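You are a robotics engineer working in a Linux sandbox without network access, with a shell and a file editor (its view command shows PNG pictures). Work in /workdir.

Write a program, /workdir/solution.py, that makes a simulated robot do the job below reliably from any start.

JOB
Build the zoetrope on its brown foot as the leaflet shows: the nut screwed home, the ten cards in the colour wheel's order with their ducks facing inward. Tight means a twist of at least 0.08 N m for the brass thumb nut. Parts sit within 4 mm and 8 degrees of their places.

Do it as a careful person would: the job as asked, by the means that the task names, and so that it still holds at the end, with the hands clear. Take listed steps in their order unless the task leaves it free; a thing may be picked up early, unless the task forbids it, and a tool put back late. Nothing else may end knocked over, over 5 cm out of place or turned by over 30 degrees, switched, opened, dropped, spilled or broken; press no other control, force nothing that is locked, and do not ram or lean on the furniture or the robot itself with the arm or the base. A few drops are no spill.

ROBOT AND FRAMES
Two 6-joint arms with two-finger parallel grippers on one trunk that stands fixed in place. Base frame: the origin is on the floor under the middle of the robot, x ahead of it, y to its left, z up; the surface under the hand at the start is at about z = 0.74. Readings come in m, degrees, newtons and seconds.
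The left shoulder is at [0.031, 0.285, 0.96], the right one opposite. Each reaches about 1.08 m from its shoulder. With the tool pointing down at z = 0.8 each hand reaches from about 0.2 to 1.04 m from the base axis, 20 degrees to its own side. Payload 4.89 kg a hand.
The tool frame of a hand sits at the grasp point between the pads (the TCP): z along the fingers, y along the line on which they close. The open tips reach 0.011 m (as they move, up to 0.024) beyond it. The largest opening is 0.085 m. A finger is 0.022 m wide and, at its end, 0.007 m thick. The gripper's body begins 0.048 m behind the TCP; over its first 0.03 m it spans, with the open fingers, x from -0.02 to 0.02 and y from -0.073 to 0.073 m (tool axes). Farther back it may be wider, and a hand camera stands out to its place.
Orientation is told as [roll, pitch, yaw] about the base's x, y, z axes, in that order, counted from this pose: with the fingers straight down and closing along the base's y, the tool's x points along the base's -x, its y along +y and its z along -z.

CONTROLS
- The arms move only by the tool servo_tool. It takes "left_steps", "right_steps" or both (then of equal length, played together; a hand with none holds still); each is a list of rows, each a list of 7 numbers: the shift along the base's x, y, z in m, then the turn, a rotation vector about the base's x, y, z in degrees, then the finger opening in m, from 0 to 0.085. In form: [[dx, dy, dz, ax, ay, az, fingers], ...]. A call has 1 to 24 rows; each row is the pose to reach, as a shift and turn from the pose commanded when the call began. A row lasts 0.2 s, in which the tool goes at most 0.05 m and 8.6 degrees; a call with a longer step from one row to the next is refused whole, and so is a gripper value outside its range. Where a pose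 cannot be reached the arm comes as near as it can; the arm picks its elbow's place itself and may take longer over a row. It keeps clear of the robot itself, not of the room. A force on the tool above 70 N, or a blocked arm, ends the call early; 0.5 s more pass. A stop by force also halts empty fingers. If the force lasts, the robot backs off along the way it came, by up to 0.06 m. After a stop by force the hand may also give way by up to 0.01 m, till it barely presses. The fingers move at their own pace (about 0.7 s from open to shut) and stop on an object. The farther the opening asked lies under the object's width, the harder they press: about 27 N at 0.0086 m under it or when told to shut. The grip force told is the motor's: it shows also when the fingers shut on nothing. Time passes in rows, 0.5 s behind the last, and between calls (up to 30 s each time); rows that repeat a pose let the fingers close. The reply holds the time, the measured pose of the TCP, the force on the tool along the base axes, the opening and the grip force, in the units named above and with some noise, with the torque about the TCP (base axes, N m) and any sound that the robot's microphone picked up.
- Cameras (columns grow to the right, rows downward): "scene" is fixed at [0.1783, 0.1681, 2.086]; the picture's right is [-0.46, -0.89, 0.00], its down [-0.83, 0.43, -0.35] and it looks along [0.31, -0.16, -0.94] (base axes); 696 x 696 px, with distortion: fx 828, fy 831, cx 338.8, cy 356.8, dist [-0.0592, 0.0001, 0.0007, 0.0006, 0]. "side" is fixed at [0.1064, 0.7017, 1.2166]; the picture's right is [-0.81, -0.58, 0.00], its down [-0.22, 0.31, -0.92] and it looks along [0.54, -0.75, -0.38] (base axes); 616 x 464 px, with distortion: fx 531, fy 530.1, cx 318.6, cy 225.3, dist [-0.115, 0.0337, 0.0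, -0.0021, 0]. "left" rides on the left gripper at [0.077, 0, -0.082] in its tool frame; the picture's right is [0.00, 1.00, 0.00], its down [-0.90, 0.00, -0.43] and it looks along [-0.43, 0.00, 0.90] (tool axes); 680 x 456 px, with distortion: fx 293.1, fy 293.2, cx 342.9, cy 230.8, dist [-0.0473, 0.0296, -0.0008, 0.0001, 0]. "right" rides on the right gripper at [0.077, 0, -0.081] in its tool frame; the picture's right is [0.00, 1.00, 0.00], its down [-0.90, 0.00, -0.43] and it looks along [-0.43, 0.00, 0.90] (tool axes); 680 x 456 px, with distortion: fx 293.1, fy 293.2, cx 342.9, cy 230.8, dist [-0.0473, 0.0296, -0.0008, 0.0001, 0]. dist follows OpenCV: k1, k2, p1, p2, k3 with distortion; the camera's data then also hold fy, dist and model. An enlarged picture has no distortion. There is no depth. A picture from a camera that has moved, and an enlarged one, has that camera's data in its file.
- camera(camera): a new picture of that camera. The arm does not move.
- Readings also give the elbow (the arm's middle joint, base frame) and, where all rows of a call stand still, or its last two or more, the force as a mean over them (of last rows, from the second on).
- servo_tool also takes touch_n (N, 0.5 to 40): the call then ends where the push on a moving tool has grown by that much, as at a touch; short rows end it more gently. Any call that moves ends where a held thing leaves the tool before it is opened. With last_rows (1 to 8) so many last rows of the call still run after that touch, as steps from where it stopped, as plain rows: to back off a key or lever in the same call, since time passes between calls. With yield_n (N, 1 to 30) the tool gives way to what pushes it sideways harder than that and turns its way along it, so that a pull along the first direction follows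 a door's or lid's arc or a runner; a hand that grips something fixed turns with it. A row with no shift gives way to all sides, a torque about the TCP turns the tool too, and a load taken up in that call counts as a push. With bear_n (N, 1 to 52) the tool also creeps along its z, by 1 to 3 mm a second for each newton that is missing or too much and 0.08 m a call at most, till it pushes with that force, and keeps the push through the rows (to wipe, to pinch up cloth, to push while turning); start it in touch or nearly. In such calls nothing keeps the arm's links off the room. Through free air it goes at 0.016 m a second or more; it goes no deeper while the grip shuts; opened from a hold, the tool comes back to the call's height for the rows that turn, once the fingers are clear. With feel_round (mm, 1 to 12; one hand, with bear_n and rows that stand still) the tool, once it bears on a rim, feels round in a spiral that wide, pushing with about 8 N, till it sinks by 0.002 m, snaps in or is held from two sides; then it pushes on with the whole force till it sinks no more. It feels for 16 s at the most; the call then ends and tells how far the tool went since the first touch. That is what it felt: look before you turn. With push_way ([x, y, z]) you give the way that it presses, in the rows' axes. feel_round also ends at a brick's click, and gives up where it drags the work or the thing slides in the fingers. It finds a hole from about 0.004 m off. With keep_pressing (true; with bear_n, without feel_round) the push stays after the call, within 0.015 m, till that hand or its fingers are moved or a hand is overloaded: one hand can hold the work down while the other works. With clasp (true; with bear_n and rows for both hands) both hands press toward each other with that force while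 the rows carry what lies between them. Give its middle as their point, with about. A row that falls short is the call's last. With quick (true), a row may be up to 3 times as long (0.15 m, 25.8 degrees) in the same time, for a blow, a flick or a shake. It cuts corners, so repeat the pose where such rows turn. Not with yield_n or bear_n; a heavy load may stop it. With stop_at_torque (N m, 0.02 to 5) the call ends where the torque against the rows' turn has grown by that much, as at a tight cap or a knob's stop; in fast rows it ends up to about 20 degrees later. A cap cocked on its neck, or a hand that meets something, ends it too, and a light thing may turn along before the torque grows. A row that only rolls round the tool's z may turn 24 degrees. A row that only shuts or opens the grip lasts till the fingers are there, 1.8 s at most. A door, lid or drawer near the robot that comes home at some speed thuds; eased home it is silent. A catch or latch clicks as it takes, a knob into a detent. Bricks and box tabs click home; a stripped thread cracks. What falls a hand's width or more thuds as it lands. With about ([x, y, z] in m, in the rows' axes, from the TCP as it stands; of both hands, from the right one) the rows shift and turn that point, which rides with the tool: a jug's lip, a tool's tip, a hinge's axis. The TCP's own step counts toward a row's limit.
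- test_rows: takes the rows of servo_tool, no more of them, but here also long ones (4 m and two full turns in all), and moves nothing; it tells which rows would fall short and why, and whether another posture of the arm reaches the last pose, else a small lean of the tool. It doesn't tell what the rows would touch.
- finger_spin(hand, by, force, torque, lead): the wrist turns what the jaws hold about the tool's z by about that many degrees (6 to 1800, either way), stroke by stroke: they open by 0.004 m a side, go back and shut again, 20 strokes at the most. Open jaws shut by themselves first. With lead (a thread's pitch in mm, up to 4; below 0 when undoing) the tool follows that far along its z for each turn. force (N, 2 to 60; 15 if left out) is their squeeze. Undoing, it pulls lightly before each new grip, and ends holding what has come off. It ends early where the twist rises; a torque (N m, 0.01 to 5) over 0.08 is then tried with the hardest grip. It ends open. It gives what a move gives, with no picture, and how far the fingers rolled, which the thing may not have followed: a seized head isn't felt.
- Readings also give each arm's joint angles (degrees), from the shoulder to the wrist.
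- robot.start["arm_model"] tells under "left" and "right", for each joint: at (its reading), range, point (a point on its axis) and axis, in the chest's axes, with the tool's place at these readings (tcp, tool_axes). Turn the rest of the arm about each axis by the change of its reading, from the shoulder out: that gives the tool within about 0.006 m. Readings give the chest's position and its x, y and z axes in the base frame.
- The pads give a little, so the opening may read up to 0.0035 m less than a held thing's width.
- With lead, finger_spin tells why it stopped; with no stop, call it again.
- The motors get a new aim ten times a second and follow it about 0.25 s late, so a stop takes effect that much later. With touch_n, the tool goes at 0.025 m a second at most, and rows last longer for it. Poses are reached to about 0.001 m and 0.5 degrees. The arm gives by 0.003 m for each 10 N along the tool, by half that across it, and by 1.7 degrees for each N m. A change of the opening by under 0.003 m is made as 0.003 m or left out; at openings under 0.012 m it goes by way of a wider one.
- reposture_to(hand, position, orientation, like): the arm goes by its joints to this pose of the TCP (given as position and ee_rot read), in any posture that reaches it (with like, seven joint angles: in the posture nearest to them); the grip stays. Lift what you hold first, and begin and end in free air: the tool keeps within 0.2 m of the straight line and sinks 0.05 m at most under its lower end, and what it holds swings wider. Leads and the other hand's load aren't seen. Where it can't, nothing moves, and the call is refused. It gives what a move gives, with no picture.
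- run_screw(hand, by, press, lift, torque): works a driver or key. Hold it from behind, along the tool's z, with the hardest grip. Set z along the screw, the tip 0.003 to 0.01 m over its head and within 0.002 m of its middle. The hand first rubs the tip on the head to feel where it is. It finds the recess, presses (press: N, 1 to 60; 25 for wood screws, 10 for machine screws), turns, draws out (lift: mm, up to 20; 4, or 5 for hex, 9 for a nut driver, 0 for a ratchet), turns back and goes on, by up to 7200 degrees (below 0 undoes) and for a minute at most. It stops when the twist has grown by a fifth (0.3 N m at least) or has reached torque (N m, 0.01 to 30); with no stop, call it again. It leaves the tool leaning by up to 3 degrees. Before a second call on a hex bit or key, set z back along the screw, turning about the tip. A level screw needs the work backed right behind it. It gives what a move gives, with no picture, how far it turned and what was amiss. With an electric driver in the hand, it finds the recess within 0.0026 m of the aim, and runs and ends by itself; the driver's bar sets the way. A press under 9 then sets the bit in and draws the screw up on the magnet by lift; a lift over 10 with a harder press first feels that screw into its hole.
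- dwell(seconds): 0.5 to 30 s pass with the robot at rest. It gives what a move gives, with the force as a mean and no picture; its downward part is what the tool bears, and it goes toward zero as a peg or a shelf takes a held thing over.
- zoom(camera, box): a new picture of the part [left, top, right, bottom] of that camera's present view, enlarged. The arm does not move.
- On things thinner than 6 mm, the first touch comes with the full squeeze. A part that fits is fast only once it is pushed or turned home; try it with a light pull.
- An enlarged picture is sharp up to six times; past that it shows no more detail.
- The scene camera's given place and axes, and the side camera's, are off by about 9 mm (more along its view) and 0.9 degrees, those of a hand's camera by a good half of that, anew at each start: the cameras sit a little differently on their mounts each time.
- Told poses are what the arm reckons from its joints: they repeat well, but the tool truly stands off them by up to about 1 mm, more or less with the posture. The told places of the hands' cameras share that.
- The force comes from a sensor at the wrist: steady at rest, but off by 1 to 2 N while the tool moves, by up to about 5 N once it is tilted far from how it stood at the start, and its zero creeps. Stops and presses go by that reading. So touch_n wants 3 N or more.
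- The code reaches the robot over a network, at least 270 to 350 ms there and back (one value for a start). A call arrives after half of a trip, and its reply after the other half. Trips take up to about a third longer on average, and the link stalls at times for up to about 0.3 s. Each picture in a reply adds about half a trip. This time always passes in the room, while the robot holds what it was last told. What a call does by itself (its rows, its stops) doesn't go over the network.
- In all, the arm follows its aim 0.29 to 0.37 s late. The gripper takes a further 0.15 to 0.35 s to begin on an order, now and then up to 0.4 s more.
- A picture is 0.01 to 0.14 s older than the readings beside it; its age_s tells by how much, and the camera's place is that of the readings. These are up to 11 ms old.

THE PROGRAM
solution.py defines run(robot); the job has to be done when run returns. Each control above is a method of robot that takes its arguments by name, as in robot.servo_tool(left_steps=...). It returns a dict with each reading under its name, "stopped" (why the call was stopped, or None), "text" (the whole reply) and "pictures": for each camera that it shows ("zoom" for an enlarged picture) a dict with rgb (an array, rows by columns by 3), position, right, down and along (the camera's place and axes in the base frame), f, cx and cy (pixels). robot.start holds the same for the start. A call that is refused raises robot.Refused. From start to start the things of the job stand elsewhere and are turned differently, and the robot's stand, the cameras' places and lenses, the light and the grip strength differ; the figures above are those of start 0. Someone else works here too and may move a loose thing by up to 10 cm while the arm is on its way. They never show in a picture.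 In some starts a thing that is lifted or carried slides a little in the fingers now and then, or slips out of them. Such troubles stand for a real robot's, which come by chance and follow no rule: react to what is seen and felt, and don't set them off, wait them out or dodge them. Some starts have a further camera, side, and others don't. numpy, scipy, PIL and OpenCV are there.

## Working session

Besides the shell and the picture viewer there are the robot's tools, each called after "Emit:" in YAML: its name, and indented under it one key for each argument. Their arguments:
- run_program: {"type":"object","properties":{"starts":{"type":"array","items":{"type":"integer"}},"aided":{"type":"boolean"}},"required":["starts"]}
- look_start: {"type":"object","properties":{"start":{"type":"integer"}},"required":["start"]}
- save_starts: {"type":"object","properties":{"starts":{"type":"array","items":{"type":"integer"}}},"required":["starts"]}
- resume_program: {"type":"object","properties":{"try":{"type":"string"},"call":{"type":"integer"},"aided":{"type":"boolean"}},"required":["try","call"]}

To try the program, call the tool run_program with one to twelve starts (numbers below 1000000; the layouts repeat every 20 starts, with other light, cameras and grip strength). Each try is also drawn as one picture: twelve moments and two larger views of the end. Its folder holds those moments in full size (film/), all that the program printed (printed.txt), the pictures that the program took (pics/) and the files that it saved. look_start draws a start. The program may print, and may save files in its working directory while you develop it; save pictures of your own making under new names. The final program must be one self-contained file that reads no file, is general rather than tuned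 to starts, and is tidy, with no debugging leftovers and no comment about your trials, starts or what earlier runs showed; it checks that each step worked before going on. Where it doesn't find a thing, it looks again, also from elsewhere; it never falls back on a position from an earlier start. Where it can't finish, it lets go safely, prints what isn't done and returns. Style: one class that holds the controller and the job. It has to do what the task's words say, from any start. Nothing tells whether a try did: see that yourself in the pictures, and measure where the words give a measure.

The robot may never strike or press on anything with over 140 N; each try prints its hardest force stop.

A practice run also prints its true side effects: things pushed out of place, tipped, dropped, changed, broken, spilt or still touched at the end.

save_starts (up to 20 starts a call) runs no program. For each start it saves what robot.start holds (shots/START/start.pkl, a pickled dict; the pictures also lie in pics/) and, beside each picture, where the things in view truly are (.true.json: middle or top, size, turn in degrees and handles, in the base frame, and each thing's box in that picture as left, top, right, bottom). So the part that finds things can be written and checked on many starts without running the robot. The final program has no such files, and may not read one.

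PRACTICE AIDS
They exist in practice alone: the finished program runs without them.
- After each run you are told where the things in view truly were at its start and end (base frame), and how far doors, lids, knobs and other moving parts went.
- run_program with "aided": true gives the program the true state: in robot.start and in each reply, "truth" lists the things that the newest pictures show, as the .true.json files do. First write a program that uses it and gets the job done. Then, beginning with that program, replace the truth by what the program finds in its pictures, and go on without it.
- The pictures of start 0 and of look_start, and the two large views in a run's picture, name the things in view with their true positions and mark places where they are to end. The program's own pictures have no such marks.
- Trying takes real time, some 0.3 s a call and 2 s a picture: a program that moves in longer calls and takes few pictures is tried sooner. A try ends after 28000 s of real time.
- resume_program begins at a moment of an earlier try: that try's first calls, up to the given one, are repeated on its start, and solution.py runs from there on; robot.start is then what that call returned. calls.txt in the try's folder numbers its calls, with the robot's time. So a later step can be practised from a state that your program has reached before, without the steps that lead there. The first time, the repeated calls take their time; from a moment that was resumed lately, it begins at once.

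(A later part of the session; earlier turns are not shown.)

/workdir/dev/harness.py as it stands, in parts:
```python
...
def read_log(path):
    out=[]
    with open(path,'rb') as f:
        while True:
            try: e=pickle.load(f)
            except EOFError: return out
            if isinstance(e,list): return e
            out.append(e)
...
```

Emit:
run_program:
  starts: [221,222,223,224,226,227,228,229,230,231,233,238]
  aided: true

```text
start 221: the program ran to its end; ended at 834 s after 398 calls; force stops 0; side effects: none; picture: runs/012_start221/film.png
truly, at the start (base frame, m): bearing bead middle [0.838, 0.204, 0.763], turned 125.0 degrees; drum disc middle [0.565, 0.216, 0.776], turned -74.0 degrees; picture card middle [0.73, -0.14, 0.796], turned -90.0 degrees; picture card middle [0.58, -0.26, 0.796], turned -90.0 degrees; picture card middle [0.73, -0.26, 0.796], turned -90.0 degrees; picture card middle [0.58, -0.14, 0.796], turned -90.0 degrees; picture card middle [0.655, -0.23, 0.796], turned -90.0 degrees; picture card middle [0.655, -0.11, 0.796], turned -90.0 degrees; picture card middle [0.73, -0.2, 0.796], turned -90.0 degrees; picture card middle [0.58, -0.2, 0.796], turned -90.0 degrees; picture card middle [0.655, -0.17, 0.796], turned -90.0 degrees; picture card middle [0.655, -0.29, 0.796], turned -90.0 degrees; drum band middle [0.817, 0.346, 0.768], turned 2.0 degrees; thick washer middle [0.81, 0.063, 0.76], turned 99.0 degrees; brass thumb nut middle [0.831, 0.142, 0.763], turned -67.0 degrees; zoetrope foot middle [0.62, 0.035, 0.807], turned -90.0 degrees
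truly, at the end (base frame, m): bearing bead middle [0.621, 0.035, 0.789], turned 132.0 degrees; drum disc middle [0.621, 0.035, 0.816], turned -144.0 degrees; picture card middle [0.582, -0.018, 0.836], turned 145.0 degrees; picture card middle [0.558, 0.015, 0.836], turned 108.0 degrees; picture card middle [0.558, 0.055, 0.836], turned 72.0 degrees; picture card middle [0.582, 0.088, 0.836], turned 36.0 degrees; picture card middle [0.621, 0.103, 0.836], turned 0.0 degrees; picture card middle [0.66, 0.089, 0.836], turned -36.0 degrees; picture card middle [0.684, 0.056, 0.836], turned -72.0 degrees; picture card middle [0.683, 0.015, 0.836], turned -108.0 degrees; picture card middle [0.659, -0.016, 0.837], turned -144.0 degrees; picture card middle [0.621, -0.031, 0.836], turned -180.0 degrees; drum band middle [0.62, 0.038, 0.823], turned -28.0 degrees; thick washer middle [0.621, 0.035, 0.84], turned 39.0 degrees; brass thumb nut middle [0.621, 0.035, 0.852], turned -87.0 degrees; orange t-shirt middle [0.694, 0.607, 0.778], its own corners (two of the hem, then the upper outer ends) [[0.65, 0.622, 0.745], [0.705, 0.625, 0.745], [0.793, 0.626, 0.745], [0.649, 0.555, 0.745]], the middle of its top edge [0.724, 0.605, 0.801], 19% lying open
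ok

start 222: the program ran to its end; ended at 844 s after 422 calls; force stops 0; side effects: none; picture: runs/012_start222/film.png
truly, at the start (base frame, m): bearing bead middle [0.659, 0.122, 0.763], turned 154.0 degrees; drum disc middle [0.61, 0.23, 0.776], turned -90.0 degrees; picture card middle [0.73, -0.14, 0.796], turned -90.0 degrees; picture card middle [0.58, -0.26, 0.796], turned -90.0 degrees; picture card middle [0.73, -0.26, 0.796], turned -90.0 degrees; picture card middle [0.58, -0.14, 0.796], turned -90.0 degrees; picture card middle [0.655, -0.23, 0.796], turned -90.0 degrees; picture card middle [0.655, -0.11, 0.796], turned -90.0 degrees; picture card middle [0.73, -0.2, 0.796], turned -90.0 degrees; picture card middle [0.58, -0.2, 0.796], turned -90.0 degrees; picture card middle [0.655, -0.17, 0.796], turned -90.0 degrees; picture card middle [0.655, -0.29, 0.796], turned -90.0 degrees; drum band middle [0.83, 0.372, 0.766], turned -90.0 degrees; thick washer middle [0.821, 0.045, 0.76], turned -31.0 degrees; brass thumb nut middle [0.824, -0.095, 0.763], turned 81.0 degrees; zoetrope foot middle [0.62, 0.035, 0.807], turned -90.0 degrees
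truly, at the end (base frame, m): bearing bead middle [0.619, 0.034, 0.789], turned 52.0 degrees; drum disc middle [0.619, 0.034, 0.816], turned -144.0 degrees; picture card middle [0.58, -0.019, 0.836], turned 144.0 degrees; picture card middle [0.556, 0.014, 0.836], turned 108.0 degrees; picture card middle [0.556, 0.055, 0.836], turned 72.0 degrees; picture card middle [0.581, 0.088, 0.836], turned 36.0 degrees; picture card middle [0.619, 0.101, 0.836], turned 0.0 degrees; picture card middle [0.659, 0.088, 0.836], turned -36.0 degrees; picture card middle [0.682, 0.054, 0.836], turned -72.0 degrees; picture card middle [0.68, 0.014, 0.836], turned -108.0 degrees; picture card middle [0.658, -0.019, 0.836], turned -144.0 degrees; picture card middle [0.619, -0.032, 0.836], turned 180.0 degrees; drum band middle [0.618, 0.034, 0.823], turned -121.0 degrees; thick washer middle [0.619, 0.034, 0.84], turned -81.0 degrees; brass thumb nut middle [0.619, 0.034, 0.852], turned 97.0 degrees; orange t-shirt middle [0.694, 0.607, 0.778], its own corners (two of the hem, then the upper outer ends) [[0.65, 0.622, 0.745], [0.705, 0.625, 0.745], [0.793, 0.626, 0.745], [0.649, 0.555, 0.745]], the middle of its top edge [0.724, 0.605, 0.801], 19% lying open
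ok

start 223: the program ran to its end; ended at 840 s after 437 calls; force stops 0; side effects: none; picture: runs/012_start223/film.png
truly, at the start (base frame, m): bearing bead middle [0.911, 0.109, 0.763], turned -45.0 degrees; drum disc middle [0.71, 0.18, 0.776], turned -90.0 degrees; picture card middle [0.83, -0.19, 0.796], turned -90.0 degrees; picture card middle [0.68, -0.31, 0.796], turned -90.0 degrees; picture card middle [0.83, -0.31, 0.796], turned -90.0 degrees; picture card middle [0.68, -0.19, 0.796], turned -90.0 degrees; picture card middle [0.755, -0.28, 0.796], turned -90.0 degrees; picture card middle [0.755, -0.16, 0.796], turned -90.0 degrees; picture card middle [0.83, -0.25, 0.796], turned -90.0 degrees; picture card middle [0.68, -0.25, 0.796], turned -90.0 degrees; picture card middle [0.755, -0.22, 0.796], turned -90.0 degrees; picture card middle [0.755, -0.34, 0.796], turned -90.0 degrees; drum band middle [0.958, 0.313, 0.766], turned -32.0 degrees; thick washer middle [0.881, -0.217, 0.76], turned 27.0 degrees; brass thumb nut middle [0.841, 0.06, 0.763], turned 72.0 degrees; zoetrope foot middle [0.72, -0.015, 0.807], turned -90.0 degrees
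truly, at the end (base frame, m): bearing bead middle [0.72, -0.015, 0.789], turned -1.0 degrees; drum disc middle [0.72, -0.015, 0.816], turned -143.0 degrees; picture card middle [0.682, -0.069, 0.836], turned 145.0 degrees; picture card middle [0.657, -0.036, 0.836], turned 109.0 degrees; picture card middle [0.657, 0.005, 0.836], turned 73.0 degrees; picture card middle [0.681, 0.038, 0.836], turned 36.0 degrees; picture card middle [0.719, 0.051, 0.836], turned 1.0 degrees; picture card middle [0.758, 0.039, 0.836], turned -35.0 degrees; picture card middle [0.783, 0.006, 0.836], turned -71.0 degrees; picture card middle [0.783, -0.035, 0.836], turned -107.0 degrees; picture card middle [0.759, -0.068, 0.836], turned -144.0 degrees; picture card middle [0.721, -0.081, 0.836], turned -180.0 degrees; drum band middle [0.721, -0.012, 0.823], turned -122.0 degrees; thick washer middle [0.72, -0.015, 0.84], turned -10.0 degrees; brass thumb nut middle [0.72, -0.015, 0.852], turned 15.0 degrees; orange t-shirt middle [0.794, 0.557, 0.778], its own corners (two of the hem, then the upper outer ends) [[0.75, 0.572, 0.745], [0.805, 0.575, 0.745], [0.893, 0.576, 0.745], [0.749, 0.505, 0.745]], the middle of its top edge [0.824, 0.555, 0.801], 19% lying open
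ok

start 224: the program ran to its end; ended at 825 s after 416 calls; force stops 0; side effects: none; picture: runs/012_start224/film.png
truly, at the start (base frame, m): bearing bead middle [0.869, 0.232, 0.763], turned 66.0 degrees; drum disc middle [0.667, 0.287, 0.776], turned 12.0 degrees; picture card middle [0.83, -0.09, 0.796], turned -90.0 degrees; picture card middle [0.68, -0.21, 0.796], turned -90.0 degrees; picture card middle [0.83, -0.21, 0.796], turned -90.0 degrees; picture card middle [0.68, -0.09, 0.796], turned -90.0 degrees; picture card middle [0.755, -0.18, 0.796], turned -90.0 degrees; picture card middle [0.755, -0.06, 0.796], turned -90.0 degrees; picture card middle [0.83, -0.15, 0.796], turned -90.0 degrees; picture card middle [0.68, -0.15, 0.796], turned -90.0 degrees; picture card middle [0.755, -0.12, 0.796], turned -90.0 degrees; picture card middle [0.755, -0.24, 0.796], turned -90.0 degrees; drum band middle [0.891, 0.417, 0.768], turned 103.0 degrees; thick washer middle [0.933, -0.035, 0.76], turned -44.0 degrees; brass thumb nut middle [0.927, 0.159, 0.763], turned -84.0 degrees; zoetrope foot middle [0.72, 0.085, 0.807], turned -90.0 degrees
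truly, at the end (base frame, m): bearing bead middle [0.721, 0.085, 0.789], turned 136.0 degrees; drum disc middle [0.72, 0.084, 0.816], turned -34.0 degrees; picture card middle [0.685, 0.031, 0.836], turned 146.0 degrees; picture card middle [0.661, 0.063, 0.836], turned 110.0 degrees; picture card middle [0.659, 0.102, 0.836], turned 74.0 degrees; picture card middle [0.68, 0.136, 0.836], turned 38.0 degrees; picture card middle [0.718, 0.148, 0.836], turned 2.0 degrees; picture card middle [0.755, 0.137, 0.836], turned -34.0 degrees; picture card middle [0.784, 0.107, 0.836], turned -70.0 degrees; picture card middle [0.781, 0.067, 0.836], turned -106.0 degrees; picture card middle [0.76, 0.034, 0.836], turned -142.0 degrees; picture card middle [0.723, 0.018, 0.836], turned -178.0 degrees; drum band middle [0.713, 0.082, 0.854], turned 85.0 degrees; thick washer middle [0.721, 0.084, 0.84], turned -55.0 degrees; brass thumb nut middle [0.721, 0.085, 0.852], turned -99.0 degrees; orange t-shirt middle [0.794, 0.657, 0.778], its own corners (two of the hem, then the upper outer ends) [[0.75, 0.672, 0.745], [0.805, 0.675, 0.745], [0.893, 0.676, 0.745], [0.749, 0.605, 0.745]], the middle of its top edge [0.824, 0.655, 0.801], 19% lying open
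ok

start 226: the program ran to its end; ended at 932 s after 451 calls; force stops 0; side effects: none; picture: runs/012_start226/film.png
truly, at the start (base frame, m): bearing bead middle [0.721, -0.15, 0.763], turned 157.0 degrees; drum disc middle [0.577, 0.109, 0.776], turned 85.0 degrees; picture card middle [0.78, -0.24, 0.796], turned -90.0 degrees; picture card middle [0.63, -0.36, 0.796], turned -90.0 degrees; picture card middle [0.78, -0.36, 0.796], turned -90.0 degrees; picture card middle [0.63, -0.24, 0.796], turned -90.0 degrees; picture card middle [0.705, -0.33, 0.796], turned -90.0 degrees; picture card middle [0.705, -0.21, 0.796], turned -90.0 degrees; picture card middle [0.78, -0.3, 0.796], turned -90.0 degrees; picture card middle [0.63, -0.3, 0.796], turned -90.0 degrees; picture card middle [0.705, -0.27, 0.796], turned -90.0 degrees; picture card middle [0.705, -0.39, 0.796], turned -90.0 degrees; drum band middle [0.81, 0.235, 0.768], turned -90.0 degrees; thick washer middle [0.83, -0.177, 0.76], turned -102.0 degrees; brass thumb nut middle [0.843, 0.07, 0.763], turned -139.0 degrees; zoetrope foot middle [0.67, -0.065, 0.807], turned -90.0 degrees
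truly, at the end (base frame, m): bearing bead middle [0.671, -0.065, 0.789], turned -16.0 degrees; drum disc middle [0.671, -0.065, 0.816], turned 36.0 degrees; picture card middle [0.632, -0.119, 0.836], turned 144.0 degrees; picture card middle [0.608, -0.085, 0.836], turned 108.0 degrees; picture card middle [0.608, -0.044, 0.836], turned 72.0 degrees; picture card middle [0.632, -0.011, 0.836], turned 36.0 degrees; picture card middle [0.671, 0.001, 0.836], turned -1.0 degrees; picture card middle [0.709, -0.013, 0.836], turned -36.0 degrees; picture card middle [0.734, -0.044, 0.836], turned -71.0 degrees; picture card middle [0.734, -0.085, 0.836], turned -108.0 degrees; picture card middle [0.71, -0.118, 0.836], turned -144.0 degrees; picture card middle [0.671, -0.129, 0.836], turned -180.0 degrees; drum band middle [0.669, -0.067, 0.823], turned -115.0 degrees; thick washer middle [0.671, -0.065, 0.84], turned -139.0 degrees; brass thumb nut middle [0.671, -0.065, 0.852], turned -152.0 degrees; orange t-shirt middle [0.744, 0.507, 0.778], its own corners (two of the hem, then the upper outer ends) [[0.7, 0.522, 0.745], [0.755, 0.525, 0.745], [0.843, 0.526, 0.745], [0.699, 0.455, 0.745]], the middle of its top edge [0.774, 0.505, 0.801], 19% lying open
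ok

start 227: the program ran to its end; ended at 280 s after 142 calls; force stops 0; side effects: none; picture: runs/012_start227/film.png
truly, at the start (base frame, m): bearing bead middle [0.692, 0.1, 0.763], turned -4.0 degrees; drum disc middle [0.522, 0.244, 0.776], turned 101.0 degrees; picture card middle [0.68, -0.14, 0.796], turned -90.0 degrees; picture card middle [0.53, -0.26, 0.796], turned -90.0 degrees; picture card middle [0.68, -0.26, 0.796], turned -90.0 degrees; picture card middle [0.53, -0.14, 0.796], turned -90.0 degrees; picture card middle [0.605, -0.23, 0.796], turned -90.0 degrees; picture card middle [0.605, -0.11, 0.796], turned -90.0 degrees; picture card middle [0.68, -0.2, 0.796], turned -90.0 degrees; picture card middle [0.53, -0.2, 0.796], turned -90.0 degrees; picture card middle [0.605, -0.17, 0.796], turned -90.0 degrees; picture card middle [0.605, -0.29, 0.796], turned -90.0 degrees; drum band middle [0.776, 0.368, 0.767], turned -136.0 degrees; thick washer middle [0.66, -0.028, 0.76], turned 3.0 degrees; brass thumb nut middle [0.676, 0.182, 0.763], turned -80.0 degrees; zoetrope foot middle [0.57, 0.035, 0.807], turned -90.0 degrees
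truly, at the end (base frame, m): bearing bead middle [0.57, 0.035, 0.789], turned 35.0 degrees; drum disc middle [0.57, 0.035, 0.816], turned 80.0 degrees; picture card middle [0.68, -0.14, 0.796], turned -90.0 degrees; picture card middle [0.53, -0.26, 0.796], turned -90.0 degrees; picture card middle [0.68, -0.26, 0.796], turned -90.0 degrees; picture card middle [0.53, -0.14, 0.796], turned -90.0 degrees; picture card middle [0.605, -0.23, 0.796], turned -90.0 degrees; picture card middle [0.605, -0.11, 0.796], turned -90.0 degrees; picture card middle [0.68, -0.2, 0.796], turned -90.0 degrees; picture card middle [0.53, -0.2, 0.796], turned -90.0 degrees; picture card middle [0.605, -0.17, 0.796], turned -90.0 degrees; picture card middle [0.605, -0.29, 0.796], turned -90.0 degrees; drum band middle [0.776, 0.368, 0.767], turned -136.0 degrees; thick washer middle [0.66, -0.028, 0.76], turned 3.0 degrees; brass thumb nut middle [0.676, 0.182, 0.763], turned -80.0 degrees; zoetrope board middle [0.63, 0.035, 0.756], turned -90.0 degrees
RuntimeError('the washer could not be mounted')

start 228: the program ran to its end; ended at 805 s after 412 calls; force stops 0; side effects: none; picture: runs/012_start228/film.png
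truly, at the start (base frame, m): bearing bead middle [0.698, 0.154, 0.763], turned -46.0 degrees; drum disc middle [0.504, 0.213, 0.774], turned 117.0 degrees; picture card middle [0.73, -0.14, 0.796], turned -90.0 degrees; picture card middle [0.58, -0.26, 0.796], turned -90.0 degrees; picture card middle [0.73, -0.26, 0.796], turned -90.0 degrees; picture card middle [0.58, -0.14, 0.796], turned -90.0 degrees; picture card middle [0.655, -0.23, 0.796], turned -90.0 degrees; picture card middle [0.655, -0.11, 0.796], turned -90.0 degrees; picture card middle [0.73, -0.2, 0.796], turned -90.0 degrees; picture card middle [0.58, -0.2, 0.796], turned -90.0 degrees; picture card middle [0.655, -0.17, 0.796], turned -90.0 degrees; picture card middle [0.655, -0.29, 0.796], turned -90.0 degrees; drum band middle [0.76, 0.335, 0.768], turned -90.0 degrees; thick washer middle [0.817, -0.033, 0.76], turned 36.0 degrees; brass thumb nut middle [0.71, 0.226, 0.763], turned 162.0 degrees; zoetrope foot middle [0.62, 0.035, 0.807], turned -90.0 degrees
truly, at the end (base frame, m): bearing bead middle [0.621, 0.035, 0.789], turned 5.0 degrees; drum disc middle [0.621, 0.035, 0.816], turned 72.0 degrees; picture card middle [0.582, -0.019, 0.836], turned 144.0 degrees; picture card middle [0.558, 0.014, 0.836], turned 108.0 degrees; picture card middle [0.56, 0.054, 0.836], turned 72.0 degrees; picture card middle [0.581, 0.09, 0.836], turned 36.0 degrees; picture card middle [0.621, 0.101, 0.836], turned 0.0 degrees; picture card middle [0.66, 0.088, 0.836], turned -36.0 degrees; picture card middle [0.684, 0.056, 0.836], turned -72.0 degrees; picture card middle [0.683, 0.015, 0.836], turned -108.0 degrees; picture card middle [0.658, -0.017, 0.836], turned -144.0 degrees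; picture card middle [0.621, -0.031, 0.836], turned -180.0 degrees; drum band middle [0.621, 0.037, 0.823], turned -114.0 degrees; thick washer middle [0.621, 0.035, 0.84], turned 27.0 degrees; brass thumb nut middle [0.621, 0.035, 0.852], turned 95.0 degrees; orange t-shirt middle [0.694, 0.607, 0.778], its own corners (two of the hem, then the upper outer ends) [[0.65, 0.622, 0.745], [0.705, 0.625, 0.745], [0.793, 0.626, 0.745], [0.649, 0.555, 0.745]], the middle of its top edge [0.724, 0.605, 0.801], 19% lying open
ok

start 229: the program ran to its end; ended at 473 s after 229 calls; force stops 0; side effects: none; picture: runs/012_start229/film.png
truly, at the start (base frame, m): bearing bead middle [0.717, 0.013, 0.763], turned -43.0 degrees; drum disc middle [0.61, 0.13, 0.776], turned -90.0 degrees; picture card middle [0.73, -0.24, 0.796], turned -90.0 degrees; picture card middle [0.58, -0.36, 0.796], turned -90.0 degrees; picture card middle [0.73, -0.36, 0.796], turned -90.0 degrees; picture card middle [0.58, -0.24, 0.796], turned -90.0 degrees; picture card middle [0.655, -0.33, 0.796], turned -90.0 degrees; picture card middle [0.655, -0.21, 0.796], turned -90.0 degrees; picture card middle [0.73, -0.3, 0.796], turned -90.0 degrees; picture card middle [0.58, -0.3, 0.796], turned -90.0 degrees; picture card middle [0.655, -0.27, 0.796], turned -90.0 degrees; picture card middle [0.655, -0.39, 0.796], turned -90.0 degrees; drum band middle [0.76, 0.235, 0.768], turned -90.0 degrees; thick washer middle [0.798, -0.178, 0.76], turned 175.0 degrees; brass thumb nut middle [0.8, 0.091, 0.763], turned -24.0 degrees; zoetrope foot middle [0.62, -0.065, 0.807], turned -90.0 degrees
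truly, at the end (base frame, m): bearing bead middle [0.62, -0.065, 0.789], turned -53.0 degrees; drum disc middle [0.62, -0.065, 0.816], turned -98.0 degrees; picture card middle [0.73, -0.24, 0.796], turned -89.0 degrees; picture card middle [0.58, -0.36, 0.796], turned -90.0 degrees; picture card middle [0.73, -0.36, 0.796], turned -90.0 degrees; picture card middle [0.58, -0.24, 0.796], turned -90.0 degrees; picture card middle [0.655, -0.33, 0.796], turned -90.0 degrees; picture card middle [0.655, -0.21, 0.796], turned -90.0 degrees; picture card middle [0.73, -0.3, 0.796], turned -90.0 degrees; picture card middle [0.58, -0.3, 0.796], turned -90.0 degrees; picture card middle [0.655, -0.27, 0.796], turned -90.0 degrees; picture card middle [0.655, -0.39, 0.796], turned -90.0 degrees; drum band middle [0.76, 0.235, 0.768], turned -90.0 degrees; thick washer middle [0.619, -0.065, 0.84], turned -103.0 degrees; brass thumb nut middle [0.62, -0.065, 0.852], turned -51.0 degrees; zoetrope board middle [0.68, -0.065, 0.756], turned -90.0 degrees
RuntimeError('card lost red')

start 230: the program ran to its end; ended at 849 s after 426 calls; force stops 0; side effects: none; picture: runs/012_start230/film.png
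truly, at the start (base frame, m): bearing bead middle [0.925, 0.077, 0.763], turned 65.0 degrees; drum disc middle [0.654, 0.111, 0.776], turned 156.0 degrees; picture card middle [0.83, -0.24, 0.796], turned -90.0 degrees; picture card middle [0.68, -0.36, 0.796], turned -90.0 degrees; picture card middle [0.83, -0.36, 0.796], turned -90.0 degrees; picture card middle [0.68, -0.24, 0.796], turned -90.0 degrees; picture card middle [0.755, -0.33, 0.796], turned -90.0 degrees; picture card middle [0.755, -0.21, 0.796], turned -90.0 degrees; picture card middle [0.83, -0.3, 0.796], turned -90.0 degrees; picture card middle [0.68, -0.3, 0.796], turned -90.0 degrees; picture card middle [0.755, -0.27, 0.796], turned -90.0 degrees; picture card middle [0.755, -0.39, 0.796], turned -90.0 degrees; drum band middle [0.9, 0.256, 0.768], turned -13.0 degrees; thick washer middle [0.935, -0.242, 0.76], turned -62.0 degrees; brass thumb nut middle [0.934, 0.012, 0.763], turned -85.0 degrees
truly, at the end (base frame, m): bearing bead middle [0.721, -0.064, 0.789], turned 127.0 degrees; drum disc middle [0.721, -0.065, 0.816], turned 107.0 degrees; picture card middle [0.681, -0.117, 0.836], turned 143.0 degrees; picture card middle [0.66, -0.083, 0.836], turned 107.0 degrees; picture card middle [0.657, -0.043, 0.836], turned 71.0 degrees; picture card middle [0.683, -0.011, 0.836], turned 35.0 degrees; picture card middle [0.722, -0.001, 0.836], turned -1.0 degrees; picture card middle [0.759, -0.014, 0.836], turned -37.0 degrees; picture card middle [0.784, -0.045, 0.836], turned -73.0 degrees; picture card middle [0.781, -0.085, 0.836], turned -109.0 degrees; picture card middle [0.758, -0.117, 0.836], turned -145.0 degrees; picture card middle [0.72, -0.13, 0.836], turned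 180.0 degrees; drum band middle [0.727, -0.074, 0.857], turned -32.0 degrees; thick washer middle [0.721, -0.064, 0.84], turned -75.0 degrees; brass thumb nut middle [0.72, -0.064, 0.852], turned -111.0 degrees; orange t-shirt middle [0.794, 0.507, 0.778], its own corners (two of the hem, then the upper outer ends) [[0.75, 0.522, 0.745], [0.805, 0.525, 0.745], [0.893, 0.526, 0.745], [0.749, 0.455, 0.745]], the middle of its top edge [0.824, 0.505, 0.801], 19% lying open
ok

start 231: the program ran to its end; ended at 936 s after 473 calls; force stops 0; side effects: none; picture: runs/012_start231/film.png
truly, at the start (base frame, m): bearing bead middle [0.86, -0.144, 0.763], turned 127.0 degrees; drum disc middle [0.664, 0.172, 0.776], turned -175.0 degrees; picture card middle [0.83, -0.19, 0.796], turned -90.0 degrees; picture card middle [0.68, -0.31, 0.796], turned -90.0 degrees; picture card middle [0.83, -0.31, 0.796], turned -90.0 degrees; picture card middle [0.68, -0.19, 0.796], turned -90.0 degrees; picture card middle [0.755, -0.28, 0.796], turned -90.0 degrees; picture card middle [0.755, -0.16, 0.796], turned -90.0 degrees; picture card middle [0.83, -0.25, 0.796], turned -90.0 degrees; picture card middle [0.68, -0.25, 0.796], turned -90.0 degrees; picture card middle [0.755, -0.22, 0.796], turned -90.0 degrees; picture card middle [0.755, -0.34, 0.796], turned -90.0 degrees; drum band middle [0.928, 0.309, 0.768], turned 170.0 degrees; thick washer middle [0.836, 0.002, 0.76], turned -112.0 degrees; brass thumb nut middle [0.907, -0.224, 0.763], turned -112.0 degrees; zoetrope foot middle [0.72, -0.015, 0.807], turned -90.0 degrees
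truly, at the end (base frame, m): bearing bead middle [0.72, -0.014, 0.789], turned -139.0 degrees; drum disc middle [0.72, -0.014, 0.816], turned 142.0 degrees; picture card middle [0.68, -0.064, 0.836], turned 142.0 degrees; picture card middle [0.658, -0.031, 0.836], turned 106.0 degrees; picture card middle [0.659, 0.009, 0.836], turned 70.0 degrees; picture card middle [0.682, 0.043, 0.836], turned 34.0 degrees; picture card middle [0.722, 0.05, 0.836], turned -2.0 degrees; picture card middle [0.759, 0.037, 0.836], turned -38.0 degrees; picture card middle [0.781, 0.004, 0.836], turned -74.0 degrees; picture card middle [0.771, -0.081, 0.79], turned -146.0 degrees; picture card middle [0.755, -0.067, 0.836], turned -146.0 degrees; picture card middle [0.715, -0.078, 0.838], turned 178.0 degrees; drum band middle [0.726, -0.017, 0.859], turned 152.0 degrees; thick washer middle [0.72, -0.014, 0.84], turned -46.0 degrees; brass thumb nut middle [0.719, -0.014, 0.852], turned -105.0 degrees; orange t-shirt middle [0.794, 0.557, 0.778], its own corners (two of the hem, then the upper outer ends) [[0.75, 0.572, 0.745], [0.805, 0.575, 0.745], [0.893, 0.576, 0.745], [0.749, 0.506, 0.745]], the middle of its top edge [0.823, 0.555, 0.801], 19% lying open
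ok

start 233: the program ran to its end; ended at 774 s after 410 calls; force stops 0; side effects: none; picture: runs/012_start233/film.png
truly, at the start (base frame, m): bearing bead middle [0.711, -0.1, 0.763], turned -124.0 degrees; drum disc middle [0.54, 0.179, 0.776], turned 106.0 degrees; picture card middle [0.73, -0.19, 0.796], turned -90.0 degrees; picture card middle [0.58, -0.31, 0.796], turned -90.0 degrees; picture card middle [0.73, -0.31, 0.796], turned -90.0 degrees; picture card middle [0.58, -0.19, 0.796], turned -90.0 degrees; picture card middle [0.655, -0.28, 0.796], turned -90.0 degrees; picture card middle [0.655, -0.16, 0.796], turned -90.0 degrees; picture card middle [0.73, -0.25, 0.796], turned -90.0 degrees; picture card middle [0.58, -0.25, 0.796], turned -90.0 degrees; picture card middle [0.655, -0.22, 0.796], turned -90.0 degrees; picture card middle [0.655, -0.34, 0.796], turned -90.0 degrees; drum band middle [0.831, 0.292, 0.768], turned -92.0 degrees; thick washer middle [0.836, 0.112, 0.76], turned -178.0 degrees; brass thumb nut middle [0.772, -0.134, 0.763], turned 30.0 degrees; zoetrope foot middle [0.62, -0.015, 0.807], turned -90.0 degrees
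truly, at the end (base frame, m): bearing bead middle [0.62, -0.016, 0.789], turned -91.0 degrees; drum disc middle [0.62, -0.015, 0.816], turned 36.0 degrees; picture card middle [0.581, -0.069, 0.836], turned 144.0 degrees; picture card middle [0.557, -0.036, 0.836], turned 108.0 degrees; picture card middle [0.557, 0.005, 0.836], turned 72.0 degrees; picture card middle [0.58, 0.038, 0.836], turned 36.0 degrees; picture card middle [0.619, 0.051, 0.836], turned 0.0 degrees; picture card middle [0.658, 0.038, 0.836], turned -36.0 degrees; picture card middle [0.681, 0.005, 0.836], turned -72.0 degrees; picture card middle [0.683, -0.036, 0.836], turned -108.0 degrees; picture card middle [0.659, -0.069, 0.836], turned -144.0 degrees; picture card middle [0.62, -0.082, 0.836], turned -180.0 degrees; drum band middle [0.618, -0.017, 0.823], turned -126.0 degrees; thick washer middle [0.62, -0.015, 0.84], turned 126.0 degrees; brass thumb nut middle [0.62, -0.016, 0.852], turned 40.0 degrees; orange t-shirt middle [0.694, 0.557, 0.778], its own corners (two of the hem, then the upper outer ends) [[0.65, 0.572, 0.745], [0.705, 0.575, 0.745], [0.793, 0.576, 0.745], [0.649, 0.506, 0.745]], the middle of its top edge [0.723, 0.555, 0.801], 19% lying open
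ok

start 238: the program ran to its end; ended at 901 s after 460 calls; force stops 0; side effects: none; picture: runs/012_start238/film.png
truly, at the start (base frame, m): bearing bead middle [0.951, 0.074, 0.763], turned -139.0 degrees; drum disc middle [0.657, 0.133, 0.775], turned -98.0 degrees; picture card middle [0.88, -0.24, 0.796], turned -90.0 degrees; picture card middle [0.73, -0.36, 0.796], turned -90.0 degrees; picture card middle [0.88, -0.36, 0.796], turned -90.0 degrees; picture card middle [0.73, -0.24, 0.796], turned -90.0 degrees; picture card middle [0.805, -0.33, 0.796], turned -90.0 degrees; picture card middle [0.805, -0.21, 0.796], turned -90.0 degrees; picture card middle [0.88, -0.3, 0.796], turned -90.0 degrees; picture card middle [0.73, -0.3, 0.796], turned -90.0 degrees; picture card middle [0.805, -0.27, 0.796], turned -90.0 degrees; picture card middle [0.805, -0.39, 0.796], turned -90.0 degrees; drum band middle [0.98, 0.261, 0.768], turned 65.0 degrees; thick washer middle [0.9, 0.081, 0.76], turned 89.0 degrees; brass thumb nut middle [0.915, -0.14, 0.763], turned 139.0 degrees; zoetrope foot middle [0.77, -0.065, 0.807], turned -90.0 degrees
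truly, at the end (base frame, m): bearing bead middle [0.77, -0.064, 0.789], turned -119.0 degrees; drum disc middle [0.77, -0.065, 0.816], turned -144.0 degrees; picture card middle [0.731, -0.118, 0.836], turned 144.0 degrees; picture card middle [0.709, -0.085, 0.836], turned 108.0 degrees; picture card middle [0.709, -0.045, 0.836], turned 72.0 degrees; picture card middle [0.732, -0.013, 0.836], turned 36.0 degrees; picture card middle [0.769, -0.001, 0.836], turned 0.0 degrees; picture card middle [0.807, -0.013, 0.836], turned -36.0 degrees; picture card middle [0.831, -0.044, 0.836], turned -72.0 degrees; picture card middle [0.833, -0.084, 0.836], turned -108.0 degrees; picture card middle [0.808, -0.116, 0.836], turned -144.0 degrees; picture card middle [0.77, -0.128, 0.836], turned -179.0 degrees; drum band middle [0.773, -0.071, 0.854], turned -19.0 degrees; thick washer middle [0.77, -0.064, 0.84], turned 58.0 degrees; brass thumb nut middle [0.77, -0.064, 0.852], turned 140.0 degrees; orange t-shirt middle [0.844, 0.507, 0.778], its own corners (two of the hem, then the upper outer ends) [[0.8, 0.522, 0.745], [0.855, 0.525, 0.745], [0.943, 0.526, 0.745], [0.799, 0.456, 0.745]], the middle of its top edge [0.873, 0.505, 0.801], 19% lying open
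ok
```

```bash
cd /workdir/runs; for d in 012_*; do echo "== $d"; grep -h "left the tool\|SOUND\|felt\|tighten" $d/dbg.txt | sed 's/the commanded pose.*| tcp/| tcp/; s/STOP stopped in//' | cut -c1-150; python3 - $d <<'E'
import sys,re,numpy as np
for l in open(sys.argv[1]+'/dbg.txt'):
    m=re.search(r'(held \w+|card|band held) \[([^\]]*)\] share ([\d.]+)',l)
    if m:
        v=np.array(m.group(2).split(),float)
        if np.abs(v[:3]).max()>1.8 or np.abs(v[3:5]).max()>2.5 or float(m.group(3))<.4: print('   ',l.split('| tcp')[0][:100])
    m=re.search(r'in slot ([-\d.]+)',l)
    if m and float(m.group(1))>1: print('   ',l.split('| tcp')[0])
E
done
```

```text
== 012_start221
[133 254s] l felt 93.5 | tcp [-61.2  -0.5 124. ] [-25.    0.4  -1.8] F [0.9, 0.2, 0.4] w 0.0257
[193 432s] l tighten [0.   0.07 0.08 0.1  0.11 0.13 0.11 0.14 0.14] | tcp [-59.7   0.2 120.9] [98.7  0.   0.8] F [-2.0, 1.1, 8.4] w 0.0257
    [126 238s] l held nut [ 1.   0.3 -1.9 -0.2  1.5  0. ] share 0.81 
== 012_start222
[61 125s] l felt 26.4 | tcp [-59.6  -0.5  55.9] [-25.4  -0.4   0. ] F [-0.8, -0.4, 1.3] w 0.0205
[111 227s] l felt 78.9 | tcp [-59.9  -1.5 105.5] [-26.2   0.8   0.8] F [-3.7, 0.3, 5.7] w 0.0241
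[137 272s] r felt 94.3 | tcp [-61.4  -0.8 124. ] [30.   0.1 -2.5] F [0.4, 0.9, 0.2] w 0.0257
[206 444s] r tighten [ 0.    0.02 -0.02  0.07  0.1   0.07  0.08  0.11  0.11  0.1   0.08  0.13  0.13  0.23  0.27] | tcp [-60.4  -0.2 119.9] [138.7  -0.
    [79 153s] l held disc [-0.7  0.4 -3.1  0.   0.8  4.2] share 0.60 
    [229 483s] r card [ 4.  -0.  -9.1 -0.  -2.7 -0. ] share 0.64 [ 1.0998 -0.1925] 
    [352 716s] r card [ 0.5 -0.  -2.6  0.1  0.1 -0. ] share 0.66 [0.5304 0.1548] 
== 012_start223
[200 386s] l tighten [0.   0.01 0.02 0.02 0.01 0.   0.01 0.02 0.01 0.01 0.03 0.01 0.03 0.   0.02 0.   0.02 0.02 0.01 0.02 0.01 0.01 0.02 0.03 0.01 0.0
[232 464s] l tighten [ 0.    0.05  0.06  0.06 -0.03  0.07  0.09  0.09  0.1   0.11  0.12  0.12  0.2   0.33] | tcp [-60.2   0.5 120.7] [89.4  0.2  0.2] 
== 012_start224
[94 184s] l felt 39.9 | tcp [-59.7  -1.7  81. ] [-15.    0.2   0.1] F [0.3, 0.2, 0.9] w 0.0259
[120 231s] r felt 79.3 | tcp [-62.1  -2.  106.6] [ 29.9  -0.2 -15.9] F [0.0, 0.6, -0.1] w 0.0259
[147 280s] l felt 93.0 | tcp [-60.   -1.2 123.6] [-14.8   0.   -1.6] F [1.4, -0.1, 2.2] w 0.0253
[204 434s] l tighten [0.   0.11 0.11 0.12 0.13 0.17 0.16] | tcp [-59.6  -0.8 122. ] [109.9   0.1  -0.1] F [-1.4, 1.1, 8.1] w 0.0259
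    [140 264s] l held nut [ 1.7  0.1 -2.  -0.1  1.6  0. ] share 0.70 
== 012_start226
[59 126s] r felt 26.1 | tcp [-60.8  -0.9  54.4] [20. -0. -0.] F [-0.3, 0.0, 0.5] w 0.0205
[84 192s] l felt 39.9 | tcp [-60.7  -0.4  80.9] [-29.1   0.2  -0.1] F [0.4, 0.3, 0.0] w 0.026
[111 245s] r felt 79.4 | tcp [-59.    0.7 105.2] [19.7  0.6 -0. ] F [-0.7, -0.8, -0.3] w 0.024
[202 434s] l tighten [ 0.    0.01  0.01  0.01 -0.01 -0.01  0.03 -0.01 -0.02 -0.01  0.03  0.01  0.    0.   -0.02  0.03  0.04  0.04  0.01  0.01 -0.02  0
[246 538s] l tighten [0.   0.04 0.01 0.03 0.05 0.08 0.09 0.06 0.05 0.   0.   0.04 0.06 0.08 0.07 0.1  0.1  0.12 0.14 0.16] | tcp [-59.5   0.  117.9] [
== 012_start227
== 012_start228
[193 405s] l tighten [0.   0.09 0.11 0.14 0.13 0.14 0.14] | tcp [-59.9  -0.5 120.9] [103.4  -0.5  -0.5] F [-1.5, 0.5, 9.1] w 0.0257
    [128 234s] l held nut [ 1.6  0.1 -2.5 -0.1  1.1  0. ] share 0.71 
    [262 534s] r card [-1.8  0.  -8.5  0.  -0.1  0. ] share 0.82 [-0.5132 -0.7531] 
    [278 565s] r card [-2.1  0.  -0.6  0.   0.1  0. ] share 0.81 [-0.8437 -0.1022] 
    [284 577s] r in slot 5.7 
== 012_start229
SOUND 98 0001], [0.0, 1.0, 0.0], [-0.0001, 0.0, 1.0]]|heard: thud|stopped in row 8 (right hand): the held thing left the tool; the commanded pose is n
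[98 184s] r  row 8 (right hand): the held thing left the tool; | tcp [-23.8 -22.7 139.5] [18.7 -0.1 -0.3] F [0.0, 0.1, -0.6] w 0.0
[207 433s] l tighten [ 0.    0.07  0.09  0.06  0.03 -0.01  0.03  0.09  0.11  0.1   0.12  0.14  0.14] | tcp [-59.8  -0.1 120.6] [84.   0.3 -0.1] F [1.3
[225 467s] r  row 4 (right hand): the held thing left the tool; | tcp [  39.4 -164.3  159.7] [81.1 -0.5  0.2] F [0.3, -0.8, -0.1] w 0.0
== 012_start230
[146 274s] l felt 93.1 | tcp [-63.3   1.7 122.9] [-24.6  -0.3 -16.5] F [-0.2, -0.4, 0.7] w 0.0251
[214 451s] l tighten [0.   0.02 0.04 0.06 0.08 0.1  0.09 0.1  0.14 0.13 0.12 0.16 0.11 0.16 0.24] | tcp [-59.7   0.1 120.8] [83.7 -0.4 -0.2] F [-1.9, 
    [139 257s] l held nut [ 3.3  0.1 -1.8  0.2  0.5 -0. ] share 0.88 
    [337 684s] r card [-2.  -0.  -0.2  0.1  0.4  0. ] share 0.78 [0.4487 0.6031] 
== 012_start231
[60 118s] r felt 26.3 | tcp [-60.4  -0.4  55.9] [20.   0.1  0.1] F [0.0, -0.7, 1.0] w 0.0217
[175 340s] r felt 92.7 | tcp [-60.4  -0.6 124.3] [19.5  0.3 -1. ] F [0.2, 1.1, 1.0] w 0.0256
[237 513s] r tighten [0.   0.04 0.07 0.08 0.08 0.09 0.12 0.11 0.12 0.14 0.15] | tcp [-59.7  -0.3 121.4] [140.1   0.2   0.2] F [-1.4, 0.3, 8.3] w 0.026
    [168 325s] r held nut [ 1.7  0.6 -2.4 -0.3  0.8  0. ] share 0.86 
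    [281 593s] r in slot 8.4 
    [291 606s] r in slot 8.6 
    [396 801s] r card [ 0.3 -0.  -6.7  0.  -0.3 -0. ] share 0.61 [0.52   0.1493] 
    [434 873s] r in slot 8.4 
    [438 875s] r card [  0.1   0.  -11.2   0.    0.4   0.1] share 0.60 [ 0.0524 -0.1389] 
== 012_start233
[194 388s] r tighten [0.   0.05 0.01 0.06 0.09 0.1  0.13 0.12 0.11 0.12 0.29 0.33] | tcp [-59.   -0.6 119.7] [141.5  -0.3  -0.1] F [-1.5, -0.7, 8.0] w
    [288 555s] r card [-0.1 -0.   1.9  0.1 -0.  -0. ] share 0.64 [-0.8626 -0.1119] 
== 012_start238
[108 212s] l felt 79.2 | tcp [-59.5  -1.9 105.6] [-25.6   1.1   0.5] F [0.3, 2.3, 0.1] w 0.0241
[135 260s] r felt 95.4 | tcp [-60.6  -0.5 123.6] [15.4  0.1 -1.9] F [0.2, -1.0, 1.2] w 0.026
[187 355s] r tighten [ 0.    0.    0.    0.01 -0.01  0.    0.02  0.01  0.02  0.01 -0.01 -0.01  0.    0.03 -0.03  0.02  0.02  0.01  0.    0.01  0.01  0
[247 506s] r tighten [ 0.    0.01 -0.01  0.04  0.05  0.06  0.08  0.04  0.07  0.11  0.12  0.13  0.13  0.14  0.11  0.14  0.13  0.25  0.12  0.23  0.14] |
```

```bash
cd /workdir/runs; sed 's/the commanded pose.*| tcp/| tcp/; s/STOP stopped in//' 012_start227/dbg.txt | sed -n 24,34p | cut -c1-150; echo; sed 's/the commanded pose.*| tcp/| tcp/; s/STOP stopped in//;s/ F \[.*//' 012_start231/dbg.txt | awk '/gripped yellow/,/gripped green/' | cut -c1-150; sed 's/the commanded pose.*| tcp/| tcp/; s/STOP stopped in//;s/ F \[.*//' 012_start231/dbg.txt | awk '/gripped pink/,0' | cut -c1-150
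cat > ../dev/tr.py <<'E'
import sys; sys.path.insert(0,'/workdir/dev')
from harness import *
L=read_log(sys.argv[1]+'/log.pkl'); name=sys.argv[2]; a,b=int(sys.argv[3]),int(sys.argv[4])
F=[t for t in L[0][2]['truth'] if 'picture card' in t['name']]
C=np.array([np.median([t['centre'][0] for t in F])+.025,np.median([t['centre'][1] for t in F])+.235,.756])
last={}
for k,e in enumerate(L):
    for i,t in enumerate([t for t in e[2].get('truth') or [] if name in t['name']]):
        s=(((np.array(t['centre'])-C)*1000).round().astype(int).tolist(),t['yaw'],t['tilt'])
        if a<=k<=b and last.get(i)!=s and last: print(k,e[2].get('time_s'),i,s)
        last[i]=s
E
echo washer; python3 ../dev/tr.py 012_start229 washer 94 100; echo card;  python3 ../dev/tr.py 012_start229 card 220 229
```

```text
[88 163s] l spindle [-60.3    0.03 101.  ] share 0.44 | tcp [  2.4 -41.3 161.9] [-29.7   0.1   0.1] F [-0.7, 0.3, -0.3] w 0.0852
[88 163s] l on spindle disc [-60.    0.3  39.7] tilt 0.1 share 0.80 | tcp [  2.4 -41.3 161.9] [-29.7   0.1   0.1] F [-0.7, 0.3, -0.3] w 0.0852
[92 172s] r measure washer [ 30.  -63.   -0.1] tilt 0.0 share 0.96 | tcp [ 50.1 -62.8 160.2] [-0.1  0.3  0.1] F [0.0, -0.1, 0.2] w 0.0852
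plan washer right [165.  -0.   0.] cost 0.24 clear 12.8 spare 210
[96 181s] r measure washer [ -3.9 -32.8  -0.1] tilt 0.0 share 0.14 | tcp [ 29.9 -63.9  86.7] [165.2   0.3  -0. ] F [0.1, 0.0, 0.2] w 0.0424
[97 181s] r measure washer [-41.4 -60.5  -0.1] tilt 0.0 share 0.15 | tcp [ 29.9 -63.9  86.7] [165.2   0.3  -0. ] F [0.1, 0.0, 0.2] w 0.0424
[101 192s] r measure washer [ 30.  -63.   -0.1] tilt 0.0 share 0.96 | tcp [ 50.5 -63.2 160.1] [-0.  -0.1 -0.1] F [0.2, 0.4, 0.0] w 0.0852
plan washer right [165.  -0.   0.] cost 0.24 clear 12.8 spare 210
[105 201s] r measure washer [ -3.8 -32.1  -0.1] tilt 0.0 share 0.12 | tcp [ 29.4 -62.8  86.4] [165.2  -0.   -0.1] F [0.2, 0.4, 0.1] w 0.042
[106 201s] r measure washer [-41.3 -60.3  -0.1] tilt 0.0 share 0.18 | tcp [ 29.4 -62.8  86.4] [165.2  -0.   -0.1] F [0.2, 0.4, 0.1] w 0.042
[110 211s] r measure washer [ 30.1 -63.1  -0.1] tilt 0.0 share 0.96 | tcp [ 50.6 -62.3 160. ] [-0.2 -0.   0.2] F [-0.2, 0.2, 0.0] w 0.0848

[306 632s] r gripped yellow | tcp [  49.7 -294.8   80. ] [90.   0.4  0. ]
[310 638s] r drum [-59.1   1.   40. ] yaw -17.6 tilt 0.1 share 0.75 | tcp [-58.5 -82.5 143.1] [ 0.2 -2.2  0.2]
[311 638s] r card [-0.4 -0.1  0.2  0.  -0.2 -0. ] share 0.82 [ 0.354  -1.9799] | tcp [-58.5 -82.5 143.1] [ 0.2 -2.2  0.2]
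[316 648s] r brought [-0.5  -0.63  0.12] | tcp [-58.4 -62.4 132.8] [ 0.2 -2.2  0.2]
[317 651s] r in slot -1.1 | tcp [-58.4 -62.6 119.6] [ 0.2 -2.2  0.2]
[318 654s] r swung | tcp [-21.4 -50.4 119.6] [35.3 -2.5  0. ]
[324 666s] r gripped green | tcp [-100.  -174.6   80.7] [90.2  0.1 -0. ]
[391 794s] r gripped pink | tcp [-100.5 -234.6   80.8] [90.1 -0.   0.2]
[395 801s] r drum [-58.9   0.7  40.1] yaw 17.7 tilt 0.1 share 0.57 | tcp [-58.8 -81.6 143.4] [ 0.  -2.2 -0.1]
[396 801s] r card [ 0.3 -0.  -6.7  0.  -0.3 -0. ] share 0.61 [0.52   0.1493] | tcp [-58.8 -81.6 143.4] [ 0.  -2.2 -0.1]
[401 810s] r brought [-0.36  0.08 -2.6 ] | tcp [-60.5 -61.6 138. ] [ 0.  -2.3 -0.4]
[402 813s] r in slot -10.8 | tcp [-60.3 -63.6 117.9] [ 0.  -2.5 -0.1]
[403 816s] r swung | tcp [-21.9 -51.4 118.2] [35.8 -2.5 -0.2]
[409 828s] r gripped brown | tcp [ -25.4 -204.6   80.4] [90.  -0.1  0.3]
[413 834s] r drum [-61.    1.1  40. ] yaw 17.9 tilt 0.3 share 0.52 | tcp [-59.2 -82.4 143.8] [ 0.3 -2.2 -0.3]
[414 834s] r card [ 0.2 -0.  -0.1  0.  -0.4 -0. ] share 0.82 [ 0.3959 -0.4415] | tcp [-59.2 -82.4 143.8] [ 0.3 -2.2 -0.3]
[417 840s] r brought [ 0.24 -0.3   0.67] | tcp [-61.  -61.9 133.9] [-0.2 -2.3  0.2]
[418 844s] r in slot -1.1 | tcp [-61.2 -62.7 120.2] [-0.2 -2.3  0.2]
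[419 847s] r swung | tcp [-21.6 -49.8 119.9] [37.5 -2.1  0.1]
[425 858s] r gripped white | tcp [ -25.  -324.5   80.1] [90.1  0.2  0.2]
[429 865s] r drum [-60.4   0.9  39.9] yaw -16.6 tilt 0.3 share 0.45 | tcp [-58.8 -81.9 143. ] [ 0.  -2.1 -0. ]
[430 865s] r card [-0.4  0.1 -0.8  0.  -0.5  0. ] share 0.75 [ 0.0118 -0.0524] | tcp [-58.8 -81.9 143. ] [ 0.  -2.1 -0. ]
[433 871s] r brought [0.1  0.15 0.25] | tcp [-57.7 -61.8 133.7] [ 1.  -2.2  0.5]
[434 873s] r  row 6 (right hand): the force on the tool changed by as much as was asked; | tcp [-57.7 -61.2 129.8] [ 1.  -2.2  0.4]
[434 873s] r in slot 8.4 | tcp [-57.7 -61.2 129.8] [ 1.  -2.2  0.4]
[437 875s] r drum [-60.6   1.3  39.9] yaw -16.1 tilt 0.1 share 0.41 | tcp [-58.1 -61.  142.2] [ 1.  -2.2  0.5]
[438 875s] r card [  0.1   0.  -11.2   0.    0.4   0.1] share 0.60 [ 0.0524 -0.1389] | tcp [-58.1 -61.  142.2] [ 1.  -2.2  0.5]
[443 884s] r brought [-0.53 -0.25 -0.02] | tcp [-59.1 -61.5 144.8] [ 2.1 -2.1 -0.1]
[444 888s] r in slot -1.1 | tcp [-58.2 -61.2 131.7] [ 2.1 -2.1 -0.1]
[448 894s] l measure band [147.8 324.   -0.1] tilt 0.8 share 0.73 | tcp [155.2 328.  160. ] [-0.2 -0.3 -0. ]
plan band left [-20.   0.  -1.] cost -0.92 clear 72.0 spare 65
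[450 898s] l measure band [148.2 324.    0.1] tilt 1.0 share 0.63 | tcp [122.6 254.7  99.4] [-19.9   0.8  -0.8]
[453 904s] l gripped band | tcp [122.4 254.9  39. ] [-20.2   0.6  -0.7]
[459 914s] l band held [ 0.4 -0.5  0.   0.3 -1.4  0. ] share 0.52 | tcp [-98.1 -62.7 170.7] [-30.2   0.6  -1.6]
[462 917s] l band held [-0.  -0.1  0.1 -0.   0.   0. ] share 0.52 | tcp [-96.6 -62.1 173.1] [-30.1  -0.1  -0.4]
[466 924s] l brought [0.05 0.06 0.34] | tcp [-96.3 -61.8 159.9] [-30.1  -0.1  -0.4]
[467 926s] l  row 6 (left hand): the force on the tool changed by as much as was asked; | tcp [-95.5 -62.1 154.2] [-30.2   0.   -0.4]
[467 926s] l band down [-0.0582  0.0006  0.1148] | tcp [-95.5 -62.1 154.2] [-30.2   0.   -0.4]
real 1034 calls 473
washer
96 180.1 0 ([118, -114, 5], 173.0, 0)
97 181.8 0 ([118, -114, 29], 173.0, 0)
98 184.3 0 ([34, -59, 4], 175.0, 0)
card
224 465.2 0 ([51, -175, 56], -90.0, 0)
225 466.8 0 ([50, -175, 40], -89.0, 0)
```

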